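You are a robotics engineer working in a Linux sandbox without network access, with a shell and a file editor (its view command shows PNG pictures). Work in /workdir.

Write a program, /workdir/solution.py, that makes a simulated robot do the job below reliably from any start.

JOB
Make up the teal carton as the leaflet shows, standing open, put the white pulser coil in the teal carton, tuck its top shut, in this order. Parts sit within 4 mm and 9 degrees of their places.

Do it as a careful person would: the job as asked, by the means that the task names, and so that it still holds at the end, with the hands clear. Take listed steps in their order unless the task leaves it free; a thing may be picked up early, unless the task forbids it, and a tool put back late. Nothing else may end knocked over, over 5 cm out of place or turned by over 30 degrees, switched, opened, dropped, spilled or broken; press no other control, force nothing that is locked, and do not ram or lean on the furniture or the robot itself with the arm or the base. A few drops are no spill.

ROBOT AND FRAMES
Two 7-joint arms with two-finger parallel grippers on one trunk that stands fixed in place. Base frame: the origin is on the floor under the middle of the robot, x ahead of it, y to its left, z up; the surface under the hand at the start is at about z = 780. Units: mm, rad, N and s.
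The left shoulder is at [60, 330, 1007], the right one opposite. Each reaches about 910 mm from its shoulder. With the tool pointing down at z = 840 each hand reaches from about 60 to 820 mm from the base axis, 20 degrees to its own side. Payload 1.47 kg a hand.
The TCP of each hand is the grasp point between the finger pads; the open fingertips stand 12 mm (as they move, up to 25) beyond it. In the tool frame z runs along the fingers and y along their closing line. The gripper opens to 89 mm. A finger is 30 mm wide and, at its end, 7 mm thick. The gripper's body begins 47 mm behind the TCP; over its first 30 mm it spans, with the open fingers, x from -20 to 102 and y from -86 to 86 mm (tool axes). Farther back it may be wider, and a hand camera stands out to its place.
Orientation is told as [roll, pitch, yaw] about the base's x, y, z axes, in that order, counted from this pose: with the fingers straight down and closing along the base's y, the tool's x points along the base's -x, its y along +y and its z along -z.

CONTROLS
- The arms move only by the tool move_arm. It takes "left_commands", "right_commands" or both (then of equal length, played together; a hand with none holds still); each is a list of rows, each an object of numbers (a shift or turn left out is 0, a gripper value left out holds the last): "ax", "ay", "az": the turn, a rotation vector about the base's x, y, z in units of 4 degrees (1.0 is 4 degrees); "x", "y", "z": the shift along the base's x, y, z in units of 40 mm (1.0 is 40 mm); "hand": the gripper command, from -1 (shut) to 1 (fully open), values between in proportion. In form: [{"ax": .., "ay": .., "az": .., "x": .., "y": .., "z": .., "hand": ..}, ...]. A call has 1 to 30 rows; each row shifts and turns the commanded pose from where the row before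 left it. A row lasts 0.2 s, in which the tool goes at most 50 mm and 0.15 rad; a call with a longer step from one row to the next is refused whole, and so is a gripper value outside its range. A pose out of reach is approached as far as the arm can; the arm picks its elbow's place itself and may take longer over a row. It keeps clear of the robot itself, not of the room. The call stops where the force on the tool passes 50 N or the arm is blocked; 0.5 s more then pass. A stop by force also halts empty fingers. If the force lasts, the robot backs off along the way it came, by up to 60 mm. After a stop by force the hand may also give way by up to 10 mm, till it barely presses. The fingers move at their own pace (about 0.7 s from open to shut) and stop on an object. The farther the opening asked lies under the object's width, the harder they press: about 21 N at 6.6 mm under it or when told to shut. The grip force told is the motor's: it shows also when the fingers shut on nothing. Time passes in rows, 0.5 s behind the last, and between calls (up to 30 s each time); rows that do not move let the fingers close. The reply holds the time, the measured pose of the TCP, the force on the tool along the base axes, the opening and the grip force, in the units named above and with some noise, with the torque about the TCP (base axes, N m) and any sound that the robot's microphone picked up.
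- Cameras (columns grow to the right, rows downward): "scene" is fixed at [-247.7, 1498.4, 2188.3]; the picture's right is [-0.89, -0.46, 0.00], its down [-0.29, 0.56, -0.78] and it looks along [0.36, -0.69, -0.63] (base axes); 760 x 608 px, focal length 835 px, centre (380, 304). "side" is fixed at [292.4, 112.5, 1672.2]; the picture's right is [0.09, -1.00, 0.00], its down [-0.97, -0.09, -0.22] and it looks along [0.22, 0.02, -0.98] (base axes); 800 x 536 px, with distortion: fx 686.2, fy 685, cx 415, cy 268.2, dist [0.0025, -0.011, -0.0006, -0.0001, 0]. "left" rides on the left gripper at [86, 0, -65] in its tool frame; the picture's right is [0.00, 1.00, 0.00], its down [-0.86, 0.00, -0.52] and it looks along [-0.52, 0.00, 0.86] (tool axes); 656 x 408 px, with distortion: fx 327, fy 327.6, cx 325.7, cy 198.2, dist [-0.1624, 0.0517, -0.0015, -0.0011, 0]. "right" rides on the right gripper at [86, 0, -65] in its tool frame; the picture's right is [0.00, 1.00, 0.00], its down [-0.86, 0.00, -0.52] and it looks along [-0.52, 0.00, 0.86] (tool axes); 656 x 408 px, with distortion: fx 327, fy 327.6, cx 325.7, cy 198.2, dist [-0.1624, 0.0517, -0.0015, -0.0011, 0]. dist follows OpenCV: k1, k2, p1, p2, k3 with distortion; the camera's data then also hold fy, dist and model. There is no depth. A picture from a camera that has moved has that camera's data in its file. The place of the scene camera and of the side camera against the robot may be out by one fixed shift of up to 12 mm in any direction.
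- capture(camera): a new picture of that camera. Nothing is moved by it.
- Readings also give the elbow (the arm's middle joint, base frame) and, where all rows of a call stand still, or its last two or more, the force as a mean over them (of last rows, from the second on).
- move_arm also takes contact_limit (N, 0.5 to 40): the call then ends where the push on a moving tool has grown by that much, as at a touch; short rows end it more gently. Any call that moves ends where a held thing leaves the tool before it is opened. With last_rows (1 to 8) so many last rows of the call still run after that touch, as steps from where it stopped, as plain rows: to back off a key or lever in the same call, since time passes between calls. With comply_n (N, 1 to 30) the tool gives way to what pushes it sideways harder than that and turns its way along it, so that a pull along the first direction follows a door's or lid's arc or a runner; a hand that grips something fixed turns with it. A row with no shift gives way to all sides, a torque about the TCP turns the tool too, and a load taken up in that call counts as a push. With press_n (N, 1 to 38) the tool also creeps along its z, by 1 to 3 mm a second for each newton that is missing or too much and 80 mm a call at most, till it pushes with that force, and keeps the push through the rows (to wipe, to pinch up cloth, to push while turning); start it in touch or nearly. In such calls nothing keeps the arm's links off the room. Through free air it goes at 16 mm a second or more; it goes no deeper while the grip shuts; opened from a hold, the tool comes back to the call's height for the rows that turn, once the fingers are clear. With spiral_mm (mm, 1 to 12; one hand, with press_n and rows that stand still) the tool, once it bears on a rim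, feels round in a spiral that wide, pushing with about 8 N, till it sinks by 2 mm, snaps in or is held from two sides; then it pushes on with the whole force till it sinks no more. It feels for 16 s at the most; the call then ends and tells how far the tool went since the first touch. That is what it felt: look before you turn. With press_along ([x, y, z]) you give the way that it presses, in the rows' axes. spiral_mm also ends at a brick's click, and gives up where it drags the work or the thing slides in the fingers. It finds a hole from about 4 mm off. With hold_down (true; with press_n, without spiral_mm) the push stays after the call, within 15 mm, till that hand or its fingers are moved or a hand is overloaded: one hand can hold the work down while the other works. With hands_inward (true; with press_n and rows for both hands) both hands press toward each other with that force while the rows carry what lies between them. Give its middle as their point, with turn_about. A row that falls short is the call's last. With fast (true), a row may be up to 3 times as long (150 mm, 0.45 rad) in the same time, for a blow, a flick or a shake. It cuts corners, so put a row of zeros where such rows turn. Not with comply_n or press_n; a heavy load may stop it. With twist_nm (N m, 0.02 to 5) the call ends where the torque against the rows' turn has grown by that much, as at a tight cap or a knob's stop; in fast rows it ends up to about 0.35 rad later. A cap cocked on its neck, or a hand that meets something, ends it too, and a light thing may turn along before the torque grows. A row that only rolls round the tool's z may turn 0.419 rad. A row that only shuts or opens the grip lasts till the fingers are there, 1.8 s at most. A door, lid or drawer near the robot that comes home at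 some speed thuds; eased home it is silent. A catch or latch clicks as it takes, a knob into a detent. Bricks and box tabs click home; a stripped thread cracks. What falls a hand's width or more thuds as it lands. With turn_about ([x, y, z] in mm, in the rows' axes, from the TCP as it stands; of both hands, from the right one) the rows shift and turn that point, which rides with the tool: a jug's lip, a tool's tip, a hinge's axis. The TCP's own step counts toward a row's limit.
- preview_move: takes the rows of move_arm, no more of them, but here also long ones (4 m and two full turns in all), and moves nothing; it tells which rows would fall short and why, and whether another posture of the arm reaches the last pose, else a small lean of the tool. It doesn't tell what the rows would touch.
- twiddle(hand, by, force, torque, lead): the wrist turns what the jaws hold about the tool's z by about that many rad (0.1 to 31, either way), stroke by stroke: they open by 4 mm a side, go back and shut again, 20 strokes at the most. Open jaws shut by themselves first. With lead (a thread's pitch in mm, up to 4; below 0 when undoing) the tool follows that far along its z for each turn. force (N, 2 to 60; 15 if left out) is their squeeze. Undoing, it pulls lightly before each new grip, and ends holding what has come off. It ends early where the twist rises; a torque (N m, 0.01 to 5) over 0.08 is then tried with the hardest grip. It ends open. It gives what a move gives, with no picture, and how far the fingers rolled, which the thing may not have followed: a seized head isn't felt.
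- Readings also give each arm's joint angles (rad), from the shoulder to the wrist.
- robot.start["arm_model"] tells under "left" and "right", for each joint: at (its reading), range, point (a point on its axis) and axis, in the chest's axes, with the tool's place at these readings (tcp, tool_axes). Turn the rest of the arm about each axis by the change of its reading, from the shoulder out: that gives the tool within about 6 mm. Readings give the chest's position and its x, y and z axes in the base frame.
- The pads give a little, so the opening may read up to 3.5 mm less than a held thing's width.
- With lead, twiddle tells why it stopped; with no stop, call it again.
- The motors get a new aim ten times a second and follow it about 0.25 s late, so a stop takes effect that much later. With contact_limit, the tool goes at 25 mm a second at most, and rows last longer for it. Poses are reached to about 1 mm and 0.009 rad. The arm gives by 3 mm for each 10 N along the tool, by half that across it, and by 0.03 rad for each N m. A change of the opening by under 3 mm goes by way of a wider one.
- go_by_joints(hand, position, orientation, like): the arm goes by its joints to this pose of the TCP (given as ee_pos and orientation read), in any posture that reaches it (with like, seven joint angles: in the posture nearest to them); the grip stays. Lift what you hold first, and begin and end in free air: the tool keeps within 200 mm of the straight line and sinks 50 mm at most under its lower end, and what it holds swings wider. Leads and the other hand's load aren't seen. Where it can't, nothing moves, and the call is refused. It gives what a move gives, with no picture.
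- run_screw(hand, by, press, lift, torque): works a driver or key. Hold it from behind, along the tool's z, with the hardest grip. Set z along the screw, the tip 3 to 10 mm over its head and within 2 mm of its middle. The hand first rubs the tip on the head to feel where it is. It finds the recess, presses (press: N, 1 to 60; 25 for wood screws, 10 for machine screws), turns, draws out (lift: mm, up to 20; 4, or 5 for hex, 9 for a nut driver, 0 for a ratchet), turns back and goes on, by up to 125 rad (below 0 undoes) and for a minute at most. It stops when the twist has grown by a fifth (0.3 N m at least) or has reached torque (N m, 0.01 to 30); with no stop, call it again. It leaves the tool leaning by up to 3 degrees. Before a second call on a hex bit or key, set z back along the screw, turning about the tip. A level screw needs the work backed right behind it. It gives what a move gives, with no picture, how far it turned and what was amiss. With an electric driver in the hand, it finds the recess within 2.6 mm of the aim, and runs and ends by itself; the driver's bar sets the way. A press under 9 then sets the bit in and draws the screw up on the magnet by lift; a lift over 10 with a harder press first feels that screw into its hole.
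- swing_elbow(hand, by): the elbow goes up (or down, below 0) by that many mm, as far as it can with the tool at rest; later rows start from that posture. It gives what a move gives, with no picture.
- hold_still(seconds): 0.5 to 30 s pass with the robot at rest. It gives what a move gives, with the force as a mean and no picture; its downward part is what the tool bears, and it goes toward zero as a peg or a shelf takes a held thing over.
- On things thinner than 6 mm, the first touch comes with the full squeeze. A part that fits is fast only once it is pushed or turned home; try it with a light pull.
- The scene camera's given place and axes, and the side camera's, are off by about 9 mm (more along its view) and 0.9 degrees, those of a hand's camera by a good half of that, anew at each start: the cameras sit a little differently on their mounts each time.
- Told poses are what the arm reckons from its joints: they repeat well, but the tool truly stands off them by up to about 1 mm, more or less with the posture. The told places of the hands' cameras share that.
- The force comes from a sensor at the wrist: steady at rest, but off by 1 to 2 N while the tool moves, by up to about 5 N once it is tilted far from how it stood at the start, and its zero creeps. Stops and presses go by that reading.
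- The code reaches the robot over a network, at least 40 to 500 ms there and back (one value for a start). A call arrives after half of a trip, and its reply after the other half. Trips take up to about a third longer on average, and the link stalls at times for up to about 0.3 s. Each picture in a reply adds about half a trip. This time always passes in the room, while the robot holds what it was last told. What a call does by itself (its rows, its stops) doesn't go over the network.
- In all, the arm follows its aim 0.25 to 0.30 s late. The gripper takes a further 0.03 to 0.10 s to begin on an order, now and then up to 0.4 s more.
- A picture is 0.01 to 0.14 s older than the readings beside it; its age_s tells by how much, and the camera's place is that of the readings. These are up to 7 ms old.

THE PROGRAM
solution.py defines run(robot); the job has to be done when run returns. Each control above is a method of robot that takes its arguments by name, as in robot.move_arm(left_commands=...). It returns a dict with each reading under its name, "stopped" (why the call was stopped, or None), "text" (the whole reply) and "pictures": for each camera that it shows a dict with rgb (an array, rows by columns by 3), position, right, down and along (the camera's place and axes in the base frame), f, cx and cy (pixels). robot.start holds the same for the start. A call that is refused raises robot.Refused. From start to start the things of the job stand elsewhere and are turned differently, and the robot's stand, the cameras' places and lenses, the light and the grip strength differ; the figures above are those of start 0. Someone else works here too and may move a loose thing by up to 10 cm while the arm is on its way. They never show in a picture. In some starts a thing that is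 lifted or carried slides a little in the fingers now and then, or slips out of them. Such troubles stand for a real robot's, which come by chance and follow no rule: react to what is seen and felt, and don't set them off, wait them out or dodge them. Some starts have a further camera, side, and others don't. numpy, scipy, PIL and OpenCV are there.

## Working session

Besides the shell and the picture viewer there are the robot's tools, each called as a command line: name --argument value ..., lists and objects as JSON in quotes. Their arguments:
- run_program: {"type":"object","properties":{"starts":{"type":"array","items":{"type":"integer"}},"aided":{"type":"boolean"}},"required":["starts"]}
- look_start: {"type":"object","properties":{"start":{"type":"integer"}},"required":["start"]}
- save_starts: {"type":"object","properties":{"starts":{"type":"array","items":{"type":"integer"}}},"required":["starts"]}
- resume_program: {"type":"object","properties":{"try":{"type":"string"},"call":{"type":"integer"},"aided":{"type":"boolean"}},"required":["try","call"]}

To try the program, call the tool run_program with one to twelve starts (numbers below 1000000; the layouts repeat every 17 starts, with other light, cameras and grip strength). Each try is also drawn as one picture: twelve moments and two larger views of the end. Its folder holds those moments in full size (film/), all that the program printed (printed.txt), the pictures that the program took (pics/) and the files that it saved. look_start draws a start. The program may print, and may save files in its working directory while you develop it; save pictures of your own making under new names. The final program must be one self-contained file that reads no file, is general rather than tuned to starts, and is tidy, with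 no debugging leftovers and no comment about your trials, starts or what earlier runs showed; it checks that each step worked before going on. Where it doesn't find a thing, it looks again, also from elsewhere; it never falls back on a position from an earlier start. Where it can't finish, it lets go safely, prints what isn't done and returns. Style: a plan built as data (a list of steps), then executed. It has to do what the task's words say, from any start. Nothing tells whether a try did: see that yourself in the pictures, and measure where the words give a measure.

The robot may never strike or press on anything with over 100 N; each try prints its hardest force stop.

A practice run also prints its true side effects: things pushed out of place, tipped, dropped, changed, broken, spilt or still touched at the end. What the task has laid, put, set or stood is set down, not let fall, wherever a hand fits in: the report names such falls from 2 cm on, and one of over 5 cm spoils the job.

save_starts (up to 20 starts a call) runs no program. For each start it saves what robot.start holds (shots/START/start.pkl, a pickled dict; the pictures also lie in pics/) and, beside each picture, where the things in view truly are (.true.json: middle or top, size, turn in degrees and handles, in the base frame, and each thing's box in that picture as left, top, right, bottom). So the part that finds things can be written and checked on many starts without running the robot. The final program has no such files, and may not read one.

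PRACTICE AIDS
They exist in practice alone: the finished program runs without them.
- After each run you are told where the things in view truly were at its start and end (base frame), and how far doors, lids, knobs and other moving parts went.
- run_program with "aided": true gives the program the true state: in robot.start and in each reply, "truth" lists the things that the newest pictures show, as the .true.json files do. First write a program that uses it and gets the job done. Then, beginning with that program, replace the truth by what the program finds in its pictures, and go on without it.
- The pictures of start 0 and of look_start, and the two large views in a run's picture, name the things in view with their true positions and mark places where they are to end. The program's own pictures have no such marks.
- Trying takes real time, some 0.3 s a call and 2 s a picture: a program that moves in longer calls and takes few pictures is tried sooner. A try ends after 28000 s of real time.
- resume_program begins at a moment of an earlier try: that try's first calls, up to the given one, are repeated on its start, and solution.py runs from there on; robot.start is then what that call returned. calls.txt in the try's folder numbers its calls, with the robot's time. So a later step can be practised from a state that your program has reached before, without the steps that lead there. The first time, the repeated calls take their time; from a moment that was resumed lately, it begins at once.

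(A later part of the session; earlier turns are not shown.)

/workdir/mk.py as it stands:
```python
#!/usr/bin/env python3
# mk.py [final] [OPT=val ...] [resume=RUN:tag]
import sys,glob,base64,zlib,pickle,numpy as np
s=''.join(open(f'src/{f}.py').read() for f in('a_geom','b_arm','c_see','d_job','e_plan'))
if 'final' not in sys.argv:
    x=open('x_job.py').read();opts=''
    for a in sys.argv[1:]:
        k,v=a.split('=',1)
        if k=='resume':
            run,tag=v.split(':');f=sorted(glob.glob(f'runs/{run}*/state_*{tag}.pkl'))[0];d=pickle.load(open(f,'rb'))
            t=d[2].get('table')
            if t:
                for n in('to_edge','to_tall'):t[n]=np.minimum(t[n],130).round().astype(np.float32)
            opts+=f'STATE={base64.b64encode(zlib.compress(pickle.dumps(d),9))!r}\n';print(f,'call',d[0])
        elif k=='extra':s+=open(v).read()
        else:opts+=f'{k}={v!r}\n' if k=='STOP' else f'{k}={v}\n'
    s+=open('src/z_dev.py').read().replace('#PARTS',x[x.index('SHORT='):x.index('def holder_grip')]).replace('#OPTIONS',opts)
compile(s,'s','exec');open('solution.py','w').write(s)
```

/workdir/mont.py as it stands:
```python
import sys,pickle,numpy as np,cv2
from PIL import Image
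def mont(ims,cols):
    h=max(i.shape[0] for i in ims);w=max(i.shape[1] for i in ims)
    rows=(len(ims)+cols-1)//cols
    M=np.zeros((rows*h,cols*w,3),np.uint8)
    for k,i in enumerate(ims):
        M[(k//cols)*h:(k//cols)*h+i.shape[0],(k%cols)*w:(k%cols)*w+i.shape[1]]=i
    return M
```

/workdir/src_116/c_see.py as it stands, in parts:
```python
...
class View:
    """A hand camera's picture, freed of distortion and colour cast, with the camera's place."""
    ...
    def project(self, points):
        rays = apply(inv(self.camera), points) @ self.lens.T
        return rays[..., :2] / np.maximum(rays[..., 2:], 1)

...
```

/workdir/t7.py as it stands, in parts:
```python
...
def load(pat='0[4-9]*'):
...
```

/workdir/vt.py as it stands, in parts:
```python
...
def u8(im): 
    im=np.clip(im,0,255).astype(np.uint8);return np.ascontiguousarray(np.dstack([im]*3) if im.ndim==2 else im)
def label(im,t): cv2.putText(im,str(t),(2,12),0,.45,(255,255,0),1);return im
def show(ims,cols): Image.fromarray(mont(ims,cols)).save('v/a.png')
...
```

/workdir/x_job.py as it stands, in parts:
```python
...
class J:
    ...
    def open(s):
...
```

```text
truly, at the start (base frame, mm): white pulser coil middle [573.0, -77.0, 790.0], turned 130.0 degrees; teal carton top [600.0, 33.0, 819.0], turned -166.0 degrees; back box flap middle [565.0, -344.0, 915.0], turned to -18.0 degrees (shut 90.0, open -18.0); top tuck middle [536.0, 113.0, 802.0], turned to 0.0 degrees (shut 90.0, open 0.0); top lid middle [542.0, 86.0, 802.0], turned to 0.0 degrees (shut 90.0, open 0.0); left box flap middle [456.0, -430.0, 912.0], turned to -18.0 degrees (shut 90.0, open -18.0); carton panel middle [553.0, 43.0, 802.0], turned to 6.0 degrees (shut 0.0, open 90.0); sealed carton middle [495.0, -383.0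, 850.0], turned 0.0 degrees; top far-side dust flap middle [587.0, 84.0, 800.0], turned to 0.0 degrees (shut 90.0, open 0.0); carton panel middle [596.0, 53.0, 800.0], turned to 6.0 degrees (shut 0.0, open 90.0); bottom label-side dust flap middle [559.0, 11.0, 799.0], turned to -0.0 degrees (shut 90.0, open 0.0); blank rest middle [577.0, 48.0, 789.0], turned -76.0 degrees; bottom far-side dust flap middle [604.0, 22.0, 799.0], turned to 0.0 degrees (shut 90.0, open 0.0); sealed carton middle [495.0, -430.0, 850.0], turned 0.0 degrees; bottom tuck middle [613.0, -17.0, 796.0], turned to -0.0 degrees (shut 90.0, open 0.0); bottom lid middle [606.0, 10.0, 796.0], turned to -0.0 degrees (shut 90.0, open 0.0)
truly, at the end (base frame, mm): teal carton middle [463.0, -42.0, 803.0], turned -75.0 degrees; white pulser coil middle [485.0, -37.0, 792.0], turned 109.0 degrees; teal carton top [484.0, -36.0, 783.0], turned -75.0 degrees; top far-side dust flap middle [483.0, -25.0, 825.0], turned to 89.3 degrees (shut 90.0, open 0.0); top lid middle [484.0, -36.0, 826.0], turned to 90.0 degrees (shut 90.0, open 0.0); carton panel middle [479.0, -15.0, 803.0], turned to 89.8 degrees (shut 0.0, open 90.0); top tuck middle [465.0, -42.0, 819.0], turned to 100.2 degrees (shut 90.0, open 0.0); carton panel middle [506.0, -31.0, 803.0], turned to 89.8 degrees (shut 0.0, open 90.0); side panel middle [490.0, -58.0, 803.0], turned to 89.8 degrees (shut 0.0, open 90.0); bottom far-side dust flap middle [480.0, -26.0, 781.0], turned to 89.3 degrees (shut 90.0, open 0.0); blank rest middle [577.0, 48.0, 789.0], turned -76.0 degrees; bottom tuck middle [503.0, -31.0, 787.0], turned to 103.2 degrees (shut 90.0, open 0.0); bottom lid middle [484.0, -36.0, 780.0], turned to 90.0 degrees (shut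 90.0, open 0.0); bottom label-side dust flap middle [488.0, -47.0, 781.0], turned to 89.4 degrees (shut 90.0, open 0.0); carton leaflet middle [744.0, -58.0, 913.0], turned -92.0 degrees; back box flap middle [565.0, -344.0, 915.0], turned to -18.0 degrees (shut 90.0, open -18.0)
truly, parts that move: back box flap turns from 90 (shut) to -18 (open) degrees: -18 at the start, -18 to -18 on the way, -18 at the end; top tuck turns from 90 (shut) to 0 (open) degrees: 0 at the start, 0 to 100.2 on the way, 100.2 at the end; top lid turns from 90 (shut) to 0 (open) degrees: 0 at the start, -90.5 to 90 on the way, 90 at the end; left box flap turns from 90 (shut) to -18 (open) degrees: -18 at the start, -18 to -18 on the way, -18 at the end; carton panel turns from 0 (shut) to 90 (open) degrees: 6 at the start, 6 to 6 on the way, 6 at the end; top far-side dust flap turns from 90 (shut) to 0 (open) degrees: 0 at the start, 0 to 100 on the way, 89.3 at the end; carton panel turns from 0 (shut) to 90 (open) degrees: 6 at the start, 6 to 6 on the way, 6 at the end; bottom label-side dust flap turns from 90 (shut) to 0 (open) degrees: -0 at the start, -0 to 100 on the way, 89.4 at the end
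stand the carton: the left hand has lost its load
The coil is in the carton, and the carton is shut.

start 100: the program ran to its end; ended at 407 s after 261 calls; force stops 0; side effects: none; picture: runs/116_start100/film.png
truly, at the start (base frame, mm): white pulser coil middle [536.0, -62.0, 790.0], turned -153.0 degrees; teal carton top [548.0, 51.0, 819.0], turned 171.0 degrees; back box flap middle [565.0, -294.0, 915.0], turned to -18.0 degrees (shut 90.0, open -18.0); top tuck middle [519.0, 150.0, 802.0], turned to 0.0 degrees (shut 90.0, open 0.0); top lid middle [515.0, 122.0, 802.0], turned to 0.0 degrees (shut 90.0, open 0.0); carton panel middle [508.0, 78.0, 802.0], turned to 6.0 degrees (shut 0.0, open 90.0); side panel middle [508.0, 78.0, 799.0], turned to 6.0 degrees (shut 0.0, open 90.0); bottom tuck middle [540.0, 0.0, 796.0], turned to -0.0 degrees (shut 90.0, open 0.0); sealed carton middle [495.0, -333.0, 850.0], turned 0.0 degrees; top far-side dust flap middle [555.0, 104.0, 800.0], turned to 0.0 degrees (shut 90.0, open 0.0); left box flap middle [456.0, -380.0, 912.0], turned to -18.0 degrees (shut 90.0, open -18.0); bottom label-side dust flap middle [502.0, 47.0, 799.0], turned to -0.0 degrees (shut 90.0, open 0.0); carton panel middle [551.0, 72.0, 800.0], turned to 6.0 degrees (shut 0.0, open 90.0); bottom lid middle [544.0, 28.0, 796.0], turned to -0.0 degrees (shut 90.0, open 0.0); blank rest middle [532.0, 75.0, 789.0], turned -99.0 degrees; bottom far-side dust flap middle [547.0, 40.0, 799.0], turned to 0.0 degrees (shut 90.0, open 0.0)
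truly, at the end (base frame, mm): teal carton middle [447.0, 162.0, 803.0], turned -71.0 degrees; white pulser coil middle [468.0, 169.0, 792.0], turned 112.0 degrees; teal carton top [469.0, 169.0, 783.0], turned -71.0 degrees; top far-side dust flap middle [466.0, 181.0, 825.0], turned to 89.3 degrees (shut 90.0, open 0.0); top lid middle [468.0, 170.0, 826.0], turned to 90.0 degrees (shut 90.0, open 0.0); top label-side dust flap middle [471.0, 159.0, 825.0], turned to 90.3 degrees (shut 90.0, open 0.0); carton panel middle [461.0, 191.0, 803.0], turned to 92.0 degrees (shut 0.0, open 90.0); top tuck middle [449.0, 164.0, 819.0], turned to 99.5 degrees (shut 90.0, open 0.0); carton panel middle [489.0, 178.0, 803.0], turned to 92.0 degrees (shut 0.0, open 90.0); side panel middle [476.0, 149.0, 803.0], turned to 92.0 degrees (shut 0.0, open 90.0); bottom far-side dust flap middle [464.0, 180.0, 781.0], turned to 89.3 degrees (shut 90.0, open 0.0); bottom tuck middle [488.0, 176.0, 787.0], turned to 101.0 degrees (shut 90.0, open 0.0); bottom lid middle [469.0, 169.0, 780.0], turned to 90.0 degrees (shut 90.0, open 0.0); bottom label-side dust flap middle [473.0, 159.0, 781.0], turned to 89.5 degrees (shut 90.0, open 0.0); blank rest middle [533.0, 74.0, 789.0], turned -99.0 degrees; carton leaflet middle [747.0, -30.0, 913.0], turned -92.0 degrees
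truly, parts that move: back box flap turns from 90 (shut) to -18 (open) degrees: -18 at the start, -18 to -18 on the way, -18 at the end; top tuck turns from 90 (shut) to 0 (open) degrees: 0 at the start, 0 to 100 on the way, 99.5 at the end; top lid turns from 90 (shut) to 0 (open) degrees: 0 at the start, -95 to 90 on the way, 90 at the end; carton panel turns from 0 (shut) to 90 (open) degrees: 6 at the start, 6 to 6 on the way, 6 at the end; side panel turns from 0 (shut) to 90 (open) degrees: 6 at the start, 6 to 132.1 on the way, 92 at the end; bottom tuck turns from 90 (shut) to 0 (open) degrees: -0 at the start, -0 to 101.4 on the way, 101 at the end; top far-side dust flap turns from 90 (shut) to 0 (open) degrees: 0 at the start, 0 to 100 on the way, 89.3 at the end; left box flap turns from 90 (shut) to -18 (open) degrees: -18 at the start, -18 to -18 on the way, -18 at the end
turn the carton over: the carton has slid in the fingers
pick up the coil: the coil has been moved
The coil is in the carton, and the carton is shut.

start 106: the program ran to its end; ended at 546 s after 312 calls; force stops 0; side effects: none; picture: runs/116_start106/film.png
truly, at the start (base frame, mm): white pulser coil middle [533.0, 124.0, 790.0], turned 102.0 degrees; teal carton top [558.0, 196.0, 819.0], turned 175.0 degrees; back box flap middle [565.0, -144.0, 915.0], turned to -18.0 degrees (shut 90.0, open -18.0); left box flap middle [456.0, -230.0, 912.0], turned to -18.0 degrees (shut 90.0, open -18.0); sealed carton middle [495.0, -183.0, 850.0], turned 0.0 degrees; sealed carton middle [542.0, -183.0, 850.0], turned 0.0 degrees; sealed carton middle [588.0, -183.0, 850.0], turned 0.0 degrees; sealed carton middle [495.0, -230.0, 850.0], turned 0.0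 degrees; sealed carton middle [542.0, -230.0, 850.0], turned 0.0 degrees; sealed carton middle [635.0, -183.0, 850.0], turned 0.0 degrees; top tuck middle [523.0, 293.0, 802.0], turned to 0.0 degrees (shut 90.0, open 0.0); bottom tuck middle [554.0, 145.0, 796.0], turned to -0.0 degrees (shut 90.0, open 0.0); top lid middle [521.0, 265.0, 802.0], turned to 0.0 degrees (shut 90.0, open 0.0); sealed carton middle [588.0, -230.0, 850.0], turned 0.0 degrees; right box flap middle [674.0, -230.0, 912.0], turned to -18.0 degrees (shut 90.0, open -18.0); carton panel middle [517.0, 221.0, 802.0], turned to 6.0 degrees (shut 0.0, open 90.0)
truly, at the end (base frame, mm): teal carton middle [448.0, 10.0, 803.0], turned -78.0 degrees; white pulser coil middle [477.0, 14.0, 791.0], turned -74.0 degrees; teal carton top [470.0, 14.0, 783.0], turned -78.0 degrees; left box flap middle [456.0, -230.0, 912.0], turned to -18.0 degrees (shut 90.0, open -18.0); front box flap middle [565.0, -316.0, 915.0], turned to -18.0 degrees (shut 90.0, open -18.0); sealed carton middle [495.0, -277.0, 850.0], turned 0.0 degrees; sealed carton middle [495.0, -230.0, 850.0], turned 0.0 degrees; sealed carton middle [542.0, -277.0, 850.0], turned 0.0 degrees; sealed carton middle [495.0, -184.0, 850.0], turned 0.0 degrees; back box flap middle [565.0, -145.0, 915.0], turned to -17.7 degrees (shut 90.0, open -18.0); sealed carton middle [542.0, -230.0, 850.0], turned 0.0 degrees; sealed carton middle [542.0, -184.0, 850.0], turned 0.0 degrees; sealed carton middle [588.0, -230.0, 850.0], turned 0.0 degrees; sealed carton middle [588.0, -184.0, 850.0], turned 0.0 degrees; full outer box middle [565.0, -230.0, 830.0], turned 0.0 degrees; right box flap middle [674.0, -230.0, 912.0], turned to -18.0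 degrees (shut 90.0, open -18.0)
truly, parts that move: back box flap turns from 90 (shut) to -18 (open) degrees: -18 at the start, -18 to -17.7 on the way, -17.7 at the end; left box flap turns from 90 (shut) to -18 (open) degrees: -18 at the start, -18 to -18 on the way, -18 at the end; top tuck turns from 90 (shut) to 0 (open) degrees: 0 at the start, 0 to 74.7 on the way, 67 at the end; bottom tuck turns from 90 (shut) to 0 (open) degrees: -0 at the start, -0 to 100.1 on the way, 88.9 at the end; top lid turns from 90 (shut) to 0 (open) degrees: 0 at the start, -95 to 0.2 on the way, -61.3 at the end; right box flap turns from 90 (shut) to -18 (open) degrees: -18 at the start, -18 to -18 on the way, -18 at the end; carton panel turns from 0 (shut) to 90 (open) degrees: 6 at the start, 6 to 90.1 on the way, 89.3 at the end; front box flap turns from 90 (shut) to -18 (open) degrees: -18 at the start, -18 to -18 on the way, -18 at the end
centre the coil: the carton does not stand where it was put
restand the carton: the right hand has missed its grip
find the carton: the carton is not in sight
find the carton: the carton has fallen over with the coil in it
find the carton: the carton has fallen over with the coil in it
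restand the carton: the right hand has missed its grip
find the carton: the carton has fallen over with the coil in it
restand the carton: the right hand has missed its grip
find the carton: the carton has fallen over with the coil in it
Not done: centre the coil, steady the carton, fold the top dust flaps, tuck the top shut, let go
```

View /workdir/runs/116_start97/film.png

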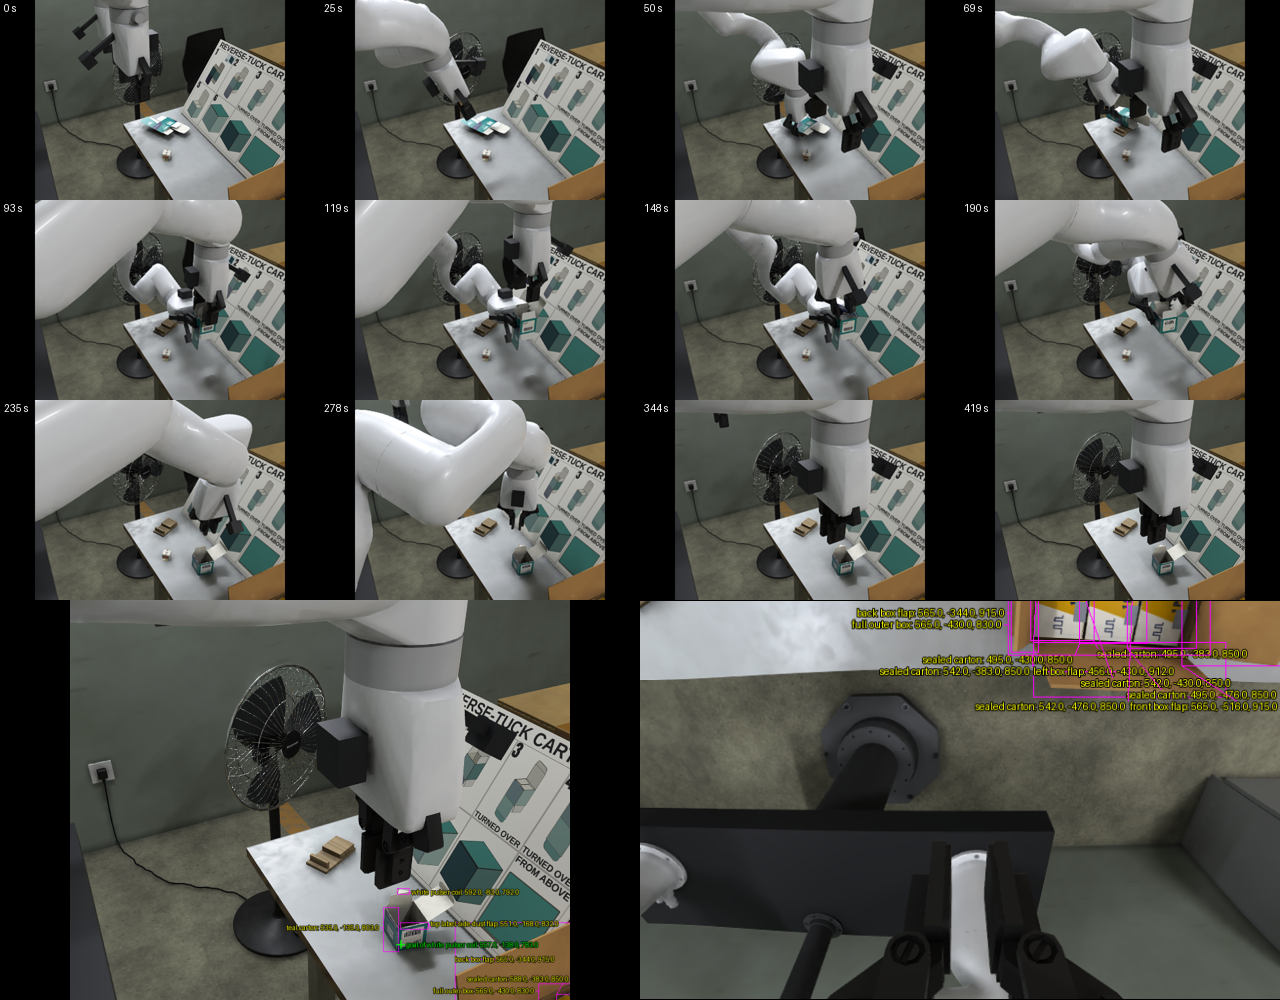

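```bash
cd /workdir && ls runs/116_start97 runs/116_start97/pics | tr '\n' ' ' | cut -c1-2500; echo; sed -n '160,215p' runs/116_start97/calls.txt | cut -c1-150
```

```text
runs/116_start97: calls.txt film film.png pics printed.txt solution.py  runs/116_start97/pics: 000_left.json 000_left.png 000_right.json 000_right.png 000_scene.json 000_scene.png 000_side.json 000_side.png 005_right.json 005_right.png 008_right.json 008_right.png 010_right.json 010_right.png 017_right.json 017_right.png 019_right.json 019_right.png 022_right.json 022_right.png 028_left.json 028_left.png 030_left.json 030_left.png 033_left.json 033_left.png 035_left.json 035_left.png 037_left.json 037_left.png 040_left.json 040_left.png 054_left.json 054_left.png 056_left.json 056_left.png 065_left.json 065_left.png 068_right.json 068_right.png 079_left.json 079_left.png 081_right.json 081_right.png 091_right.json 091_right.png 100_right.json 100_right.png 101_left.json 101_left.png 103_right.json 103_right.png 113_right.json 113_right.png 115_right.json 115_right.png 118_right.json 118_right.png 120_right.json 120_right.png 122_right.json 122_right.png 127_left.json 127_left.png 129_right.json 129_right.png 142_left.json 142_left.png 144_right.json 144_right.png 153_right.json 153_right.png 155_right.json 155_right.png 177_left.json 177_left.png 179_right.json 179_right.png 185_right.json 185_right.png 192_right.json 192_right.png 198_right.json 198_right.png 200_right.json 200_right.png 202_right.json 202_right.png 206_right.json 206_right.png 208_right.json 208_right.png 217_right.json 217_right.png 223_right.json 223_right.png 225_right.json 225_right.png 227_right.json 227_right.png 229_right.json 229_right.png 231_right.json 231_right.png 237_right.json 237_right.png 242_right.json 242_right.png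 244_right.json 244_right.png 247_right.json 247_right.png 249_right.json 249_right.png 251_right.json 251_right.png 256_right.json 256_right.png 262_right.json 262_right.png 264_right.json 264_right.png 266_right.json 266_right.png 268_right.json 268_right.png 270_right.json 270_right.png 276_right.json 276_right.png 281_right.json 281_right.png 283_right.json 283_right.png 285_right.json 285_right.png 287_right.json 287_right.png 290_right.json 290_right.png 295_right.json 295_right.png 300_right.json 300_right.png 302_right.json 302_right.png 305_right.json 305_right.png 307_right.json 307_right.png 309_right.json 309_right.png 

160 252.9 s capture
161 254.3 s move_arm
162 257.6 s go_by_joints
163 260.7 s go_by_joints
164 262.9 s move_arm
165 263.0 s capture
166 264.5 s move_arm
167 264.6 s capture
168 266.5 s move_arm
169 266.5 s capture
170 267.6 s move_arm
171 269.4 s move_arm
172 272.4 s move_arm
173 272.5 s capture
174 275.0 s move_arm
175 275.1 s capture
176 276.5 s move_arm
177 277.7 s move_arm
178 278.4 s move_arm
179 280.1 s move_arm
180 280.9 s move_arm
181 282.3 s move_arm
182 287.3 s move_arm
183 287.4 s capture
184 288.8 s move_arm
185 291.9 s go_by_joints
186 292.9 s go_by_joints
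187 295.1 s move_arm
188 295.2 s capture
189 296.6 s move_arm
190 296.7 s capture
191 299.0 s move_arm
192 299.0 s capture
193 301.7 s move_arm
194 301.8 s capture
195 304.2 s move_arm
196 304.3 s capture
197 306.4 s move_arm
198 307.2 s move_arm
199 308.6 s move_arm
200 311.2 s move_arm
201 311.3 s capture
202 313.5 s move_arm
203 316.8 s go_by_joints
204 317.8 s go_by_joints
205 321.4 s move_arm
206 321.5 s capture
207 324.0 s move_arm
208 324.1 s capture
209 326.5 s move_arm
210 326.6 s capture
211 329.2 s move_arm
212 329.3 s capture
213 331.7 s move_arm
214 331.8 s capture
215 333.9 s move_arm
```

```bash
cd /workdir && cat > t64.py <<'EOF'
from vt import *
def pic(run,n):
    f=glob.glob(f'runs/{run}/pics/{n:03d}_*.json')[0];j=json.load(open(f));j['rgb']=np.array(Image.open(f[:-4]+'png').convert('RGB'));return j
if __name__=='__main__':
    run=sys.argv[1];p=np.array(eval(sys.argv[2]),float);ims=[];half=int(os.environ.get('H',60));sc=float(os.environ.get('S',2.5))
    for n in map(int,sys.argv[3].split(',')):
        j=pic(run,n)
        v=View(j,np.zeros(6));m=np.clip(v.project(p).round().astype(int),0,np.array(v.size)-1);im=cv2.copyMakeBorder(u8(v.rgb),half,half,half,half,0)
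        ims.append(label(cv2.resize(im[m[1]:m[1]+2*half,m[0]:m[0]+2*half],None,fx=sc,fy=sc,interpolation=cv2.INTER_CUBIC),n))
    show(ims,int(os.environ.get('C',4)))
EOF
cat runs/116_start97/pics/206_right.json | cut -c1-600; python3 t64.py 116_start97 "(592,-83,792)" 198,200,202,206,208,217,223,225,227,229,231,237
```

```text
{"position": [632.5, 2.4, 919.4], "right": [0.7774, -0.6291, 0.002], "down": [-0.5393, -0.6646, 0.5172], "along": [-0.324, -0.4032, -0.8559], "f": 327.0, "cx": 325.7, "cy": 198.2, "fy": 327.6, "dist": [-0.1624, 0.0517, -0.0015, -0.0011, 0], "model": "radial", "age_s": 0.019}
```

View /workdir/v/a.png

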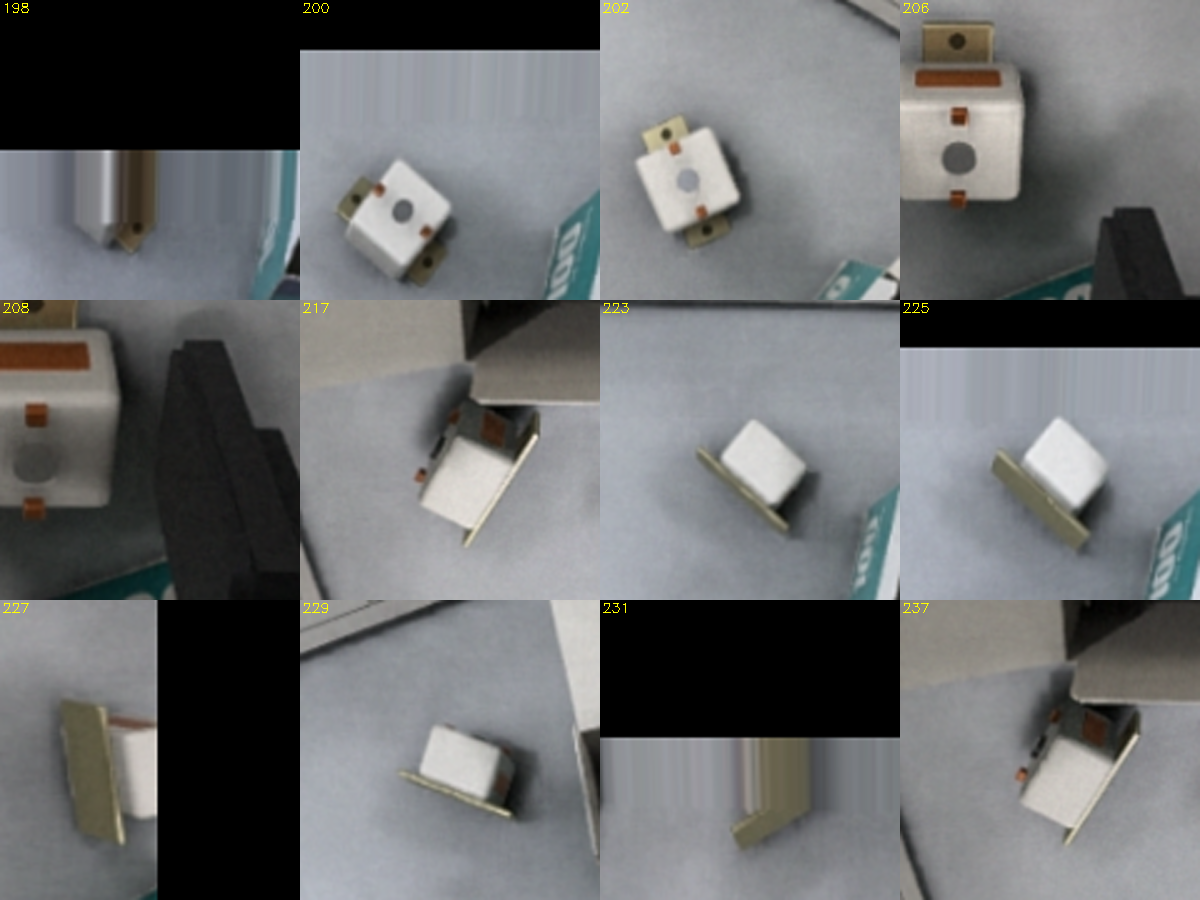

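View /workdir/runs/116_start106/film.png

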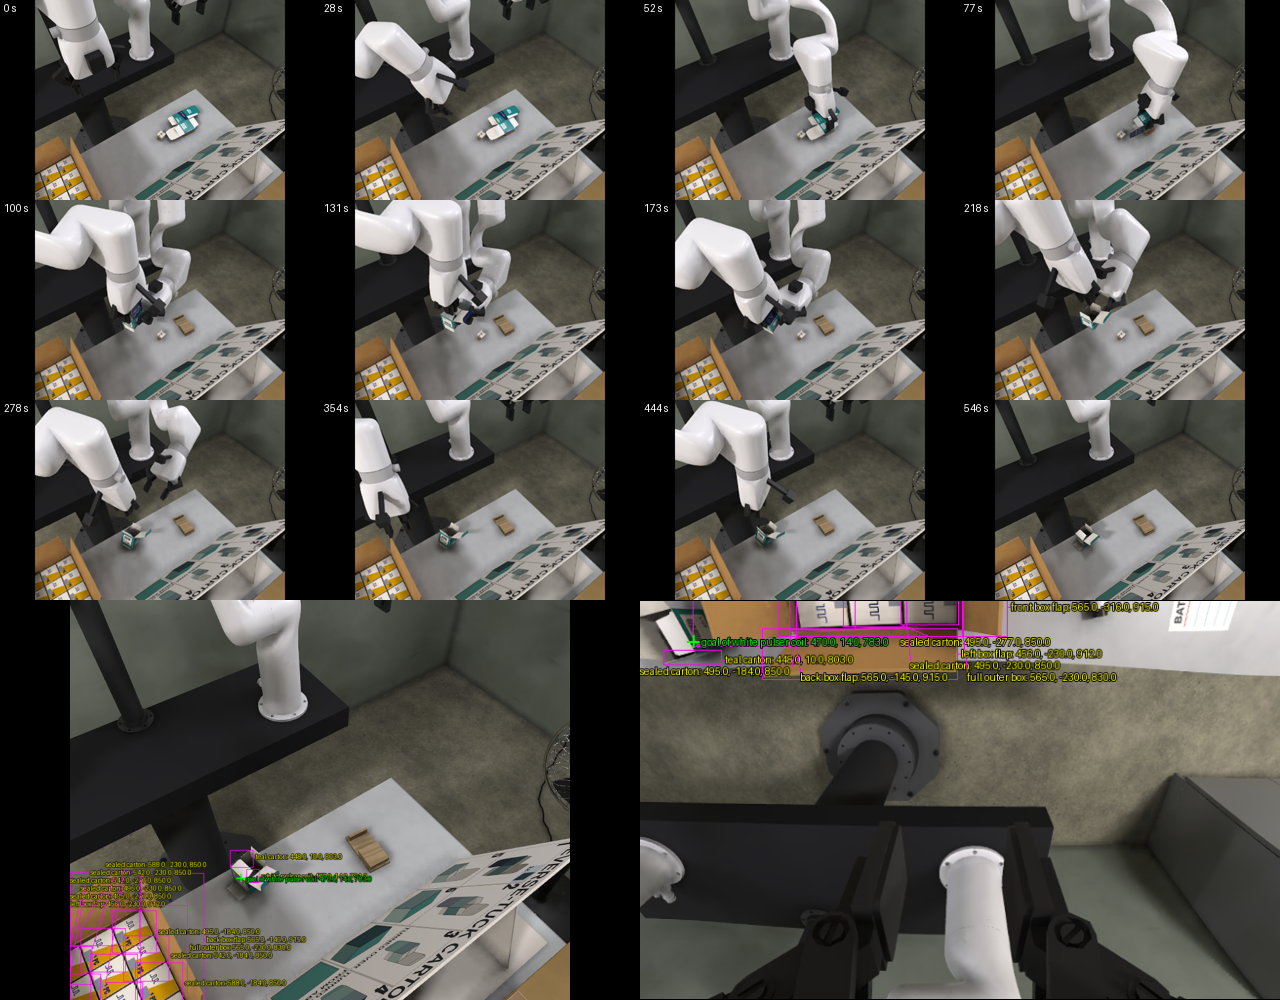

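```bash
cd /workdir && ls runs/116_start106/pics | grep png | tr '\n' ' ' | cut -c600-2500; echo; sed -n '150,215p' runs/116_start106/calls.txt | cut -c1-150 | tr '\n' ';'
```

```text
210_right.png 213_right.png 215_right.png 227_right.png 229_right.png 231_right.png 237_right.png 239_right.png 241_right.png 243_right.png 245_right.png 248_right.png 250_right.png 257_right.png 259_right.png 262_right.png 269_right.png 271_right.png 274_right.png 281_right.png 283_right.png 286_right.png 297_right.png 300_right.png 302_right.png 309_right.png 311_right.png 314_right.png 325_right.png 328_right.png 330_right.png 333_right.png 335_right.png 337_right.png 343_right.png 345_right.png 347_right.png 349_right.png 351_right.png 

150 248.3 s move_arm;151 251.4 s move_arm;152 251.4 s capture;153 254.0 s move_arm;154 254.1 s capture;155 255.6 s move_arm;156 256.8 s move_arm;157 262.4 s move_arm;158 262.5 s capture;159 264.1 s move_arm;160 267.2 s move_arm;161 268.2 s move_arm;162 270.8 s move_arm;163 271.9 s move_arm;164 271.9 s capture;165 273.7 s move_arm;166 273.8 s capture;167 275.8 s move_arm;168 275.8 s capture;169 277.8 s move_arm;170 278.6 s move_arm;171 280.1 s move_arm;172 280.9 s move_arm;173 283.6 s go_by_joints;174 284.9 s move_arm;175 287.9 s go_by_joints;176 291.9 s move_arm;177 292.0 s capture;178 296.3 s move_arm;179 296.4 s capture;180 300.6 s move_arm;181 300.6 s capture;182 305.1 s move_arm;183 307.2 s move_arm;184 309.1 s move_arm;185 310.9 s move_arm;186 311.7 s move_arm;187 313.1 s move_arm;188 314.4 s move_arm;189 316.4 s go_by_joints;190 317.4 s go_by_joints;191 320.7 s move_arm;192 320.8 s capture;193 325.1 s move_arm;194 325.2 s capture;195 329.4 s move_arm;196 329.4 s capture;197 332.7 s move_arm;198 335.2 s go_by_joints;199 336.0 s go_by_joints;200 338.3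 s move_arm;201 338.4 s capture;202 340.3 s move_arm;203 340.6 s capture;204 345.2 s move_arm;205 345.3 s capture;206 348.3 s move_arm;207 348.4 s capture;208 349.5 s move_arm;209 349.6 s capture;210 354.0 s move_arm;211 354.1 s capture;212 356.2 s move_arm;213 356.3 s capture;214 358.1 s move_arm;215 358.9 s move_arm;
```

```bash
cd /workdir && ls runs/116_start106/pics | grep png | tr '\n' ' ' | cut -c380-640; H=100 S=1.5 python3 t64.py 116_start106 "(470,14,815)" $(ls runs/116_start106/pics | grep png | cut -c1-3 | awk '$1>=183 && $1<=231' | tr '\n' ',' | sed 's/,$//')
```

```text
118_right.png 120_right.png 124_left.png 127_right.png 140_left.png 142_right.png 151_right.png 153_right.png 175_left.png 177_right.png 183_right.png 185_right.png 190_right.png 196_right.png 198_left.png 200_right.png 210_right.png 213_right.png 215_right.png
```

View /workdir/v/a.png

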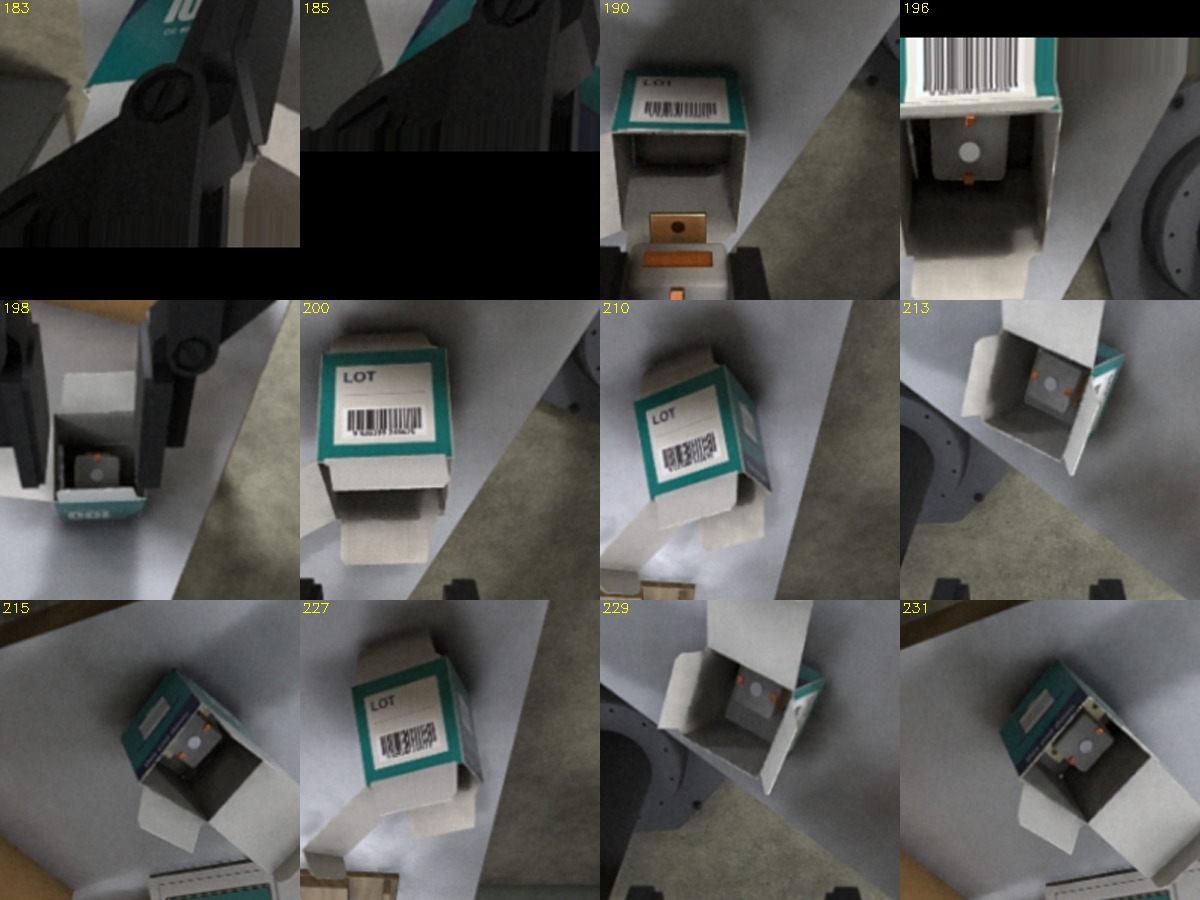

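```bash
cd /workdir && cp solution.py final_116.py
./mk.py; cat t23.py
```

```text
import pickle,sys,numpy as np,glob
np.set_printoptions(precision=1,suppress=True,linewidth=170)
run,lo,hi=sys.argv[1],int(sys.argv[2]),int(sys.argv[3]);side=sys.argv[4] if len(sys.argv)>4 else 'left'
for c,tag,n,k,o in pickle.load(open(glob.glob(f'runs/{run}*/log.pkl')[0],'rb')):
    if lo<=c<=hi and n!='capture':print(c,tag,n[:4],np.array(o[side+'_ee_pos']),'gap',o[side+'_finger_gap'],'g',o[side+'_grip_force'],'F',np.array(o[side+'_contact_force']),o.get('stopped') or '',(o.get('sound') or ''))
```

run_program --starts '[106,97]' --aided true

```text
start 106: the program ran to its end; ended at 389 s after 255 calls; force stops 0; side effects: none; picture: runs/117_start106/film.png
truly, at the start (base frame, mm): white pulser coil middle [533.0, 124.0, 790.0], turned 102.0 degrees; teal carton top [558.0, 196.0, 819.0], turned 175.0 degrees; back box flap middle [565.0, -144.0, 915.0], turned to -18.0 degrees (shut 90.0, open -18.0); left box flap middle [456.0, -230.0, 912.0], turned to -18.0 degrees (shut 90.0, open -18.0); sealed carton middle [495.0, -183.0, 850.0], turned 0.0 degrees; sealed carton middle [542.0, -183.0, 850.0], turned 0.0 degrees; sealed carton middle [588.0, -183.0, 850.0], turned 0.0 degrees; sealed carton middle [495.0, -230.0, 850.0], turned 0.0 degrees; sealed carton middle [542.0, -230.0, 850.0], turned 0.0 degrees; sealed carton middle [635.0, -183.0, 850.0], turned 0.0 degrees; top tuck middle [523.0, 293.0, 802.0], turned to 0.0 degrees (shut 90.0, open 0.0); bottom tuck middle [554.0, 145.0, 796.0], turned to -0.0 degrees (shut 90.0, open 0.0); top lid middle [521.0, 265.0, 802.0], turned to 0.0 degrees (shut 90.0, open 0.0); sealed carton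 middle [588.0, -230.0, 850.0], turned 0.0 degrees; right box flap middle [674.0, -230.0, 912.0], turned to -18.0 degrees (shut 90.0, open -18.0); carton panel middle [517.0, 221.0, 802.0], turned to 6.0 degrees (shut 0.0, open 90.0)
truly, at the end (base frame, mm): teal carton middle [465.0, 30.0, 803.0], turned -69.0 degrees; white pulser coil middle [485.0, 40.0, 792.0], turned -70.0 degrees; teal carton top [485.0, 38.0, 783.0], turned -69.0 degrees; top far-side dust flap middle [482.0, 49.0, 825.0], turned to 89.3 degrees (shut 90.0, open 0.0); top lid middle [485.0, 39.0, 826.0], turned to 90.0 degrees (shut 90.0, open 0.0); carton panel middle [477.0, 59.0, 803.0], turned to 91.2 degrees (shut 0.0, open 90.0); top label-side dust flap middle [488.0, 28.0, 824.0], turned to 97.7 degrees (shut 90.0, open 0.0); blank rest middle [542.0, 218.0, 789.0], turned -95.0 degrees; top tuck middle [466.0, 32.0, 819.0], turned to 98.7 degrees (shut 90.0, open 0.0); carton panel middle [506.0, 47.0, 803.0], turned to 91.2 degrees (shut 0.0, open 90.0); side panel middle [493.0, 18.0, 803.0], turned to 91.2 degrees (shut 0.0, open 90.0); bottom far-side dust flap middle [480.0, 49.0, 781.0], turned to 89.4 degrees (shut 90.0, open 0.0); bottom tuck middle [504.0, 45.0, 787.0], turned to 102.1 degrees (shut 90.0, open 0.0); bottom lid middle [485.0, 38.0, 780.0], turned to 90.0 degrees (shut 90.0, open 0.0); back box flap middle [565.0, -144.0, 915.0], turned to -18.0 degrees (shut 90.0, open -18.0); bottom label-side dust flap middle [490.0, 28.0, 781.0], turned to 89.3 degrees (shut 90.0, open 0.0)
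truly, parts that move: back box flap turns from 90 (shut) to -18 (open) degrees: -18 at the start, -18 to -18 on the way, -18 at the end; left box flap turns from 90 (shut) to -18 (open) degrees: -18 at the start, -18 to -18 on the way, -18 at the end; top tuck turns from 90 (shut) to 0 (open) degrees: 0 at the start, 0 to 130 on the way, 98.7 at the end; bottom tuck turns from 90 (shut) to 0 (open) degrees: -0 at the start, -0 to 102.4 on the way, 102.1 at the end; top lid turns from 90 (shut) to 0 (open) degrees: 0 at the start, -90.4 to 90 on the way, 90 at the end; right box flap turns from 90 (shut) to -18 (open) degrees: -18 at the start, -18 to -18 on the way, -18 at the end; carton panel turns from 0 (shut) to 90 (open) degrees: 6 at the start, 6 to 6 on the way, 6 at the end; front box flap turns from 90 (shut) to -18 (open) degrees: -18 at the start, -18 to -18 on the way, -18 at the end
1 survey: spot [485.  38.] 23 mount [ 0.9  6.1 -1.5]
80 tuckb: lid-61(-57) [66/81/86/93 89(89) 95(95) 98(98) 98(98) 102(102) 63.7/102.4] lid87(90) > 90.0/102.4/89.3/93.2
160 put_coil: [-5.6  1.9] -5.0
168 centre_coil: <stopped in row 7 (right hand): the force on the tool changed> [0.1 1.1] -2.0 seen [-0.1  1. ] -4.0
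205 tuckt: lid-72(-59) [62/60/86/84 94(92) 94(92) 96(93) 130(130) 57.5/130.0]
tuck the top shut: the tuck does not point at the slot
229 tuckt: lid-42(-41) [68/99/87/98 101(99) 59.2/98.7] lid90(90) > 90.0/98.7/89.3/97.7
248 finish: lid89(90)
The coil is in the carton, and the carton is shut.
calls 255 t 389

start 97: the program ran to its end; ended at 388 s after 259 calls; force stops 0; side effects: white coil was dropped, not set down; picture: runs/117_start97/film.png
truly, at the start (base frame, mm): white pulser coil middle [489.0, -49.0, 790.0], turned 49.0 degrees; teal carton top [577.0, 66.0, 819.0], turned -156.0 degrees; top tuck middle [499.0, 132.0, 802.0], turned to 0.0 degrees (shut 90.0, open 0.0); top lid middle [511.0, 107.0, 802.0], turned to 0.0 degrees (shut 90.0, open 0.0); top far-side dust flap middle [555.0, 113.0, 800.0], turned to 0.0 degrees (shut 90.0, open 0.0); carton panel middle [529.0, 66.0, 802.0], turned to 6.0 degrees (shut 0.0, open 90.0); side panel middle [529.0, 66.0, 799.0], turned to 6.0 degrees (shut 0.0, open 90.0); carton panel middle [569.0, 85.0, 800.0], turned to 6.0 degrees (shut 0.0, open 90.0); blank rest middle [552.0, 77.0, 789.0], turned -66.0 degrees; bottom label-side dust flap middle [541.0, 36.0, 799.0], turned to -0.0 degrees (shut 90.0, open 0.0); bottom far-side dust flap middle [583.0, 56.0, 799.0], turned to 0.0 degrees (shut 90.0, open 0.0); bottom lid middle [587.0, 44.0, 796.0], turned to -0.0 degrees (shut 90.0, open 0.0); bottom tuck middle [599.0, 19.0, 796.0], turned to -0.0 degrees (shut 90.0, open 0.0); back box flap middle [565.0, -344.0, 915.0], turned to -18.0 degrees (shut 90.0, open -18.0); left box flap middle [456.0, -430.0, 912.0], turned to -18.0 degrees (shut 90.0, open -18.0); sealed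 carton middle [495.0, -383.0, 850.0], turned 0.0 degrees
truly, at the end (base frame, mm): teal carton middle [528.0, -158.0, 803.0], turned -98.0 degrees; white pulser coil middle [106.0, -175.0, 56.0], turned 157.0 degrees; teal carton top [551.0, -161.0, 783.0], turned -98.0 degrees; left box flap middle [456.0, -430.0, 912.0], turned to -18.0 degrees (shut 90.0, open -18.0); back box flap middle [565.0, -344.0, 915.0], turned to -18.0 degrees (shut 90.0, open -18.0); sealed carton middle [495.0, -383.0, 850.0], turned 0.0 degrees; sealed carton middle [495.0, -430.0, 850.0], turned 0.0 degrees; sealed carton middle [542.0, -383.0, 850.0], turned 0.0 degrees; sealed carton middle [542.0, -430.0, 850.0], turned 0.0 degrees; sealed carton middle [495.0, -476.0, 850.0], turned 0.0 degrees; top label-side dust flap middle [545.0, -190.0, 833.0], turned to -39.1 degrees (shut 90.0, open 0.0); sealed carton middle [588.0, -383.0, 850.0], turned 0.0 degrees; front box flap middle [565.0, -516.0, 915.0], turned to -18.0 degrees (shut 90.0, open -18.0); sealed carton middle [542.0, -476.0, 850.0], turned 0.0 degrees; top far-side dust flap middle [555.0, -139.0, 836.0], turned to 0.0 degrees (shut 90.0, open 0.0); side panel middle [547.0, -184.0, 803.0], turned to 89.8 degrees (shut 0.0, open 90.0)
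truly, parts that move: top tuck turns from 90 (shut) to 0 (open) degrees: 0 at the start, 0 to 80.2 on the way, 52.1 at the end; top lid turns from 90 (shut) to 0 (open) degrees: 0 at the start, -94.9 to 0.2 on the way, -63 at the end; top far-side dust flap turns from 90 (shut) to 0 (open) degrees: 0 at the start, 0 to 0 on the way, 0 at the end; carton panel turns from 0 (shut) to 90 (open) degrees: 6 at the start, 6 to 6 on the way, 6 at the end; side panel turns from 0 (shut) to 90 (open) degrees: 6 at the start, 6 to 132.6 on the way, 89.8 at the end; carton panel turns from 0 (shut) to 90 (open) degrees: 6 at the start, 6 to 6 on the way, 6 at the end; bottom label-side dust flap turns from 90 (shut) to 0 (open) degrees: -0 at the start, -0 to 100 on the way, 99.9 at the end; bottom far-side dust flap turns from 90 (shut) to 0 (open) degrees: 0 at the start, 0 to 92.7 on the way, 89.4 at the end
1 survey: spot [ 551. -160.] -8 mount [-3.  -1.8 -6.5]
80 tuckb: lid-59(-59) [67/89/86/89 89(89) 88(89) 94(95) 98(99) 98(99) 98(99) 106(107) 65.3/107.0] lid90(90) > 90.0/103.4/89.3/100.0
pick up the coil: the right hand has lost its load
find the coil: the coil is not in sight
find the coil: the coil is not in sight
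find the coil: the coil is not in sight
find the coil: the coil is not in sight
find the coil: the coil is not in sight
Not done: pick up the coil, put the coil in, centre the coil, steady the carton, fold the top dust flaps, tuck the top shut, let go
calls 259 t 388
```

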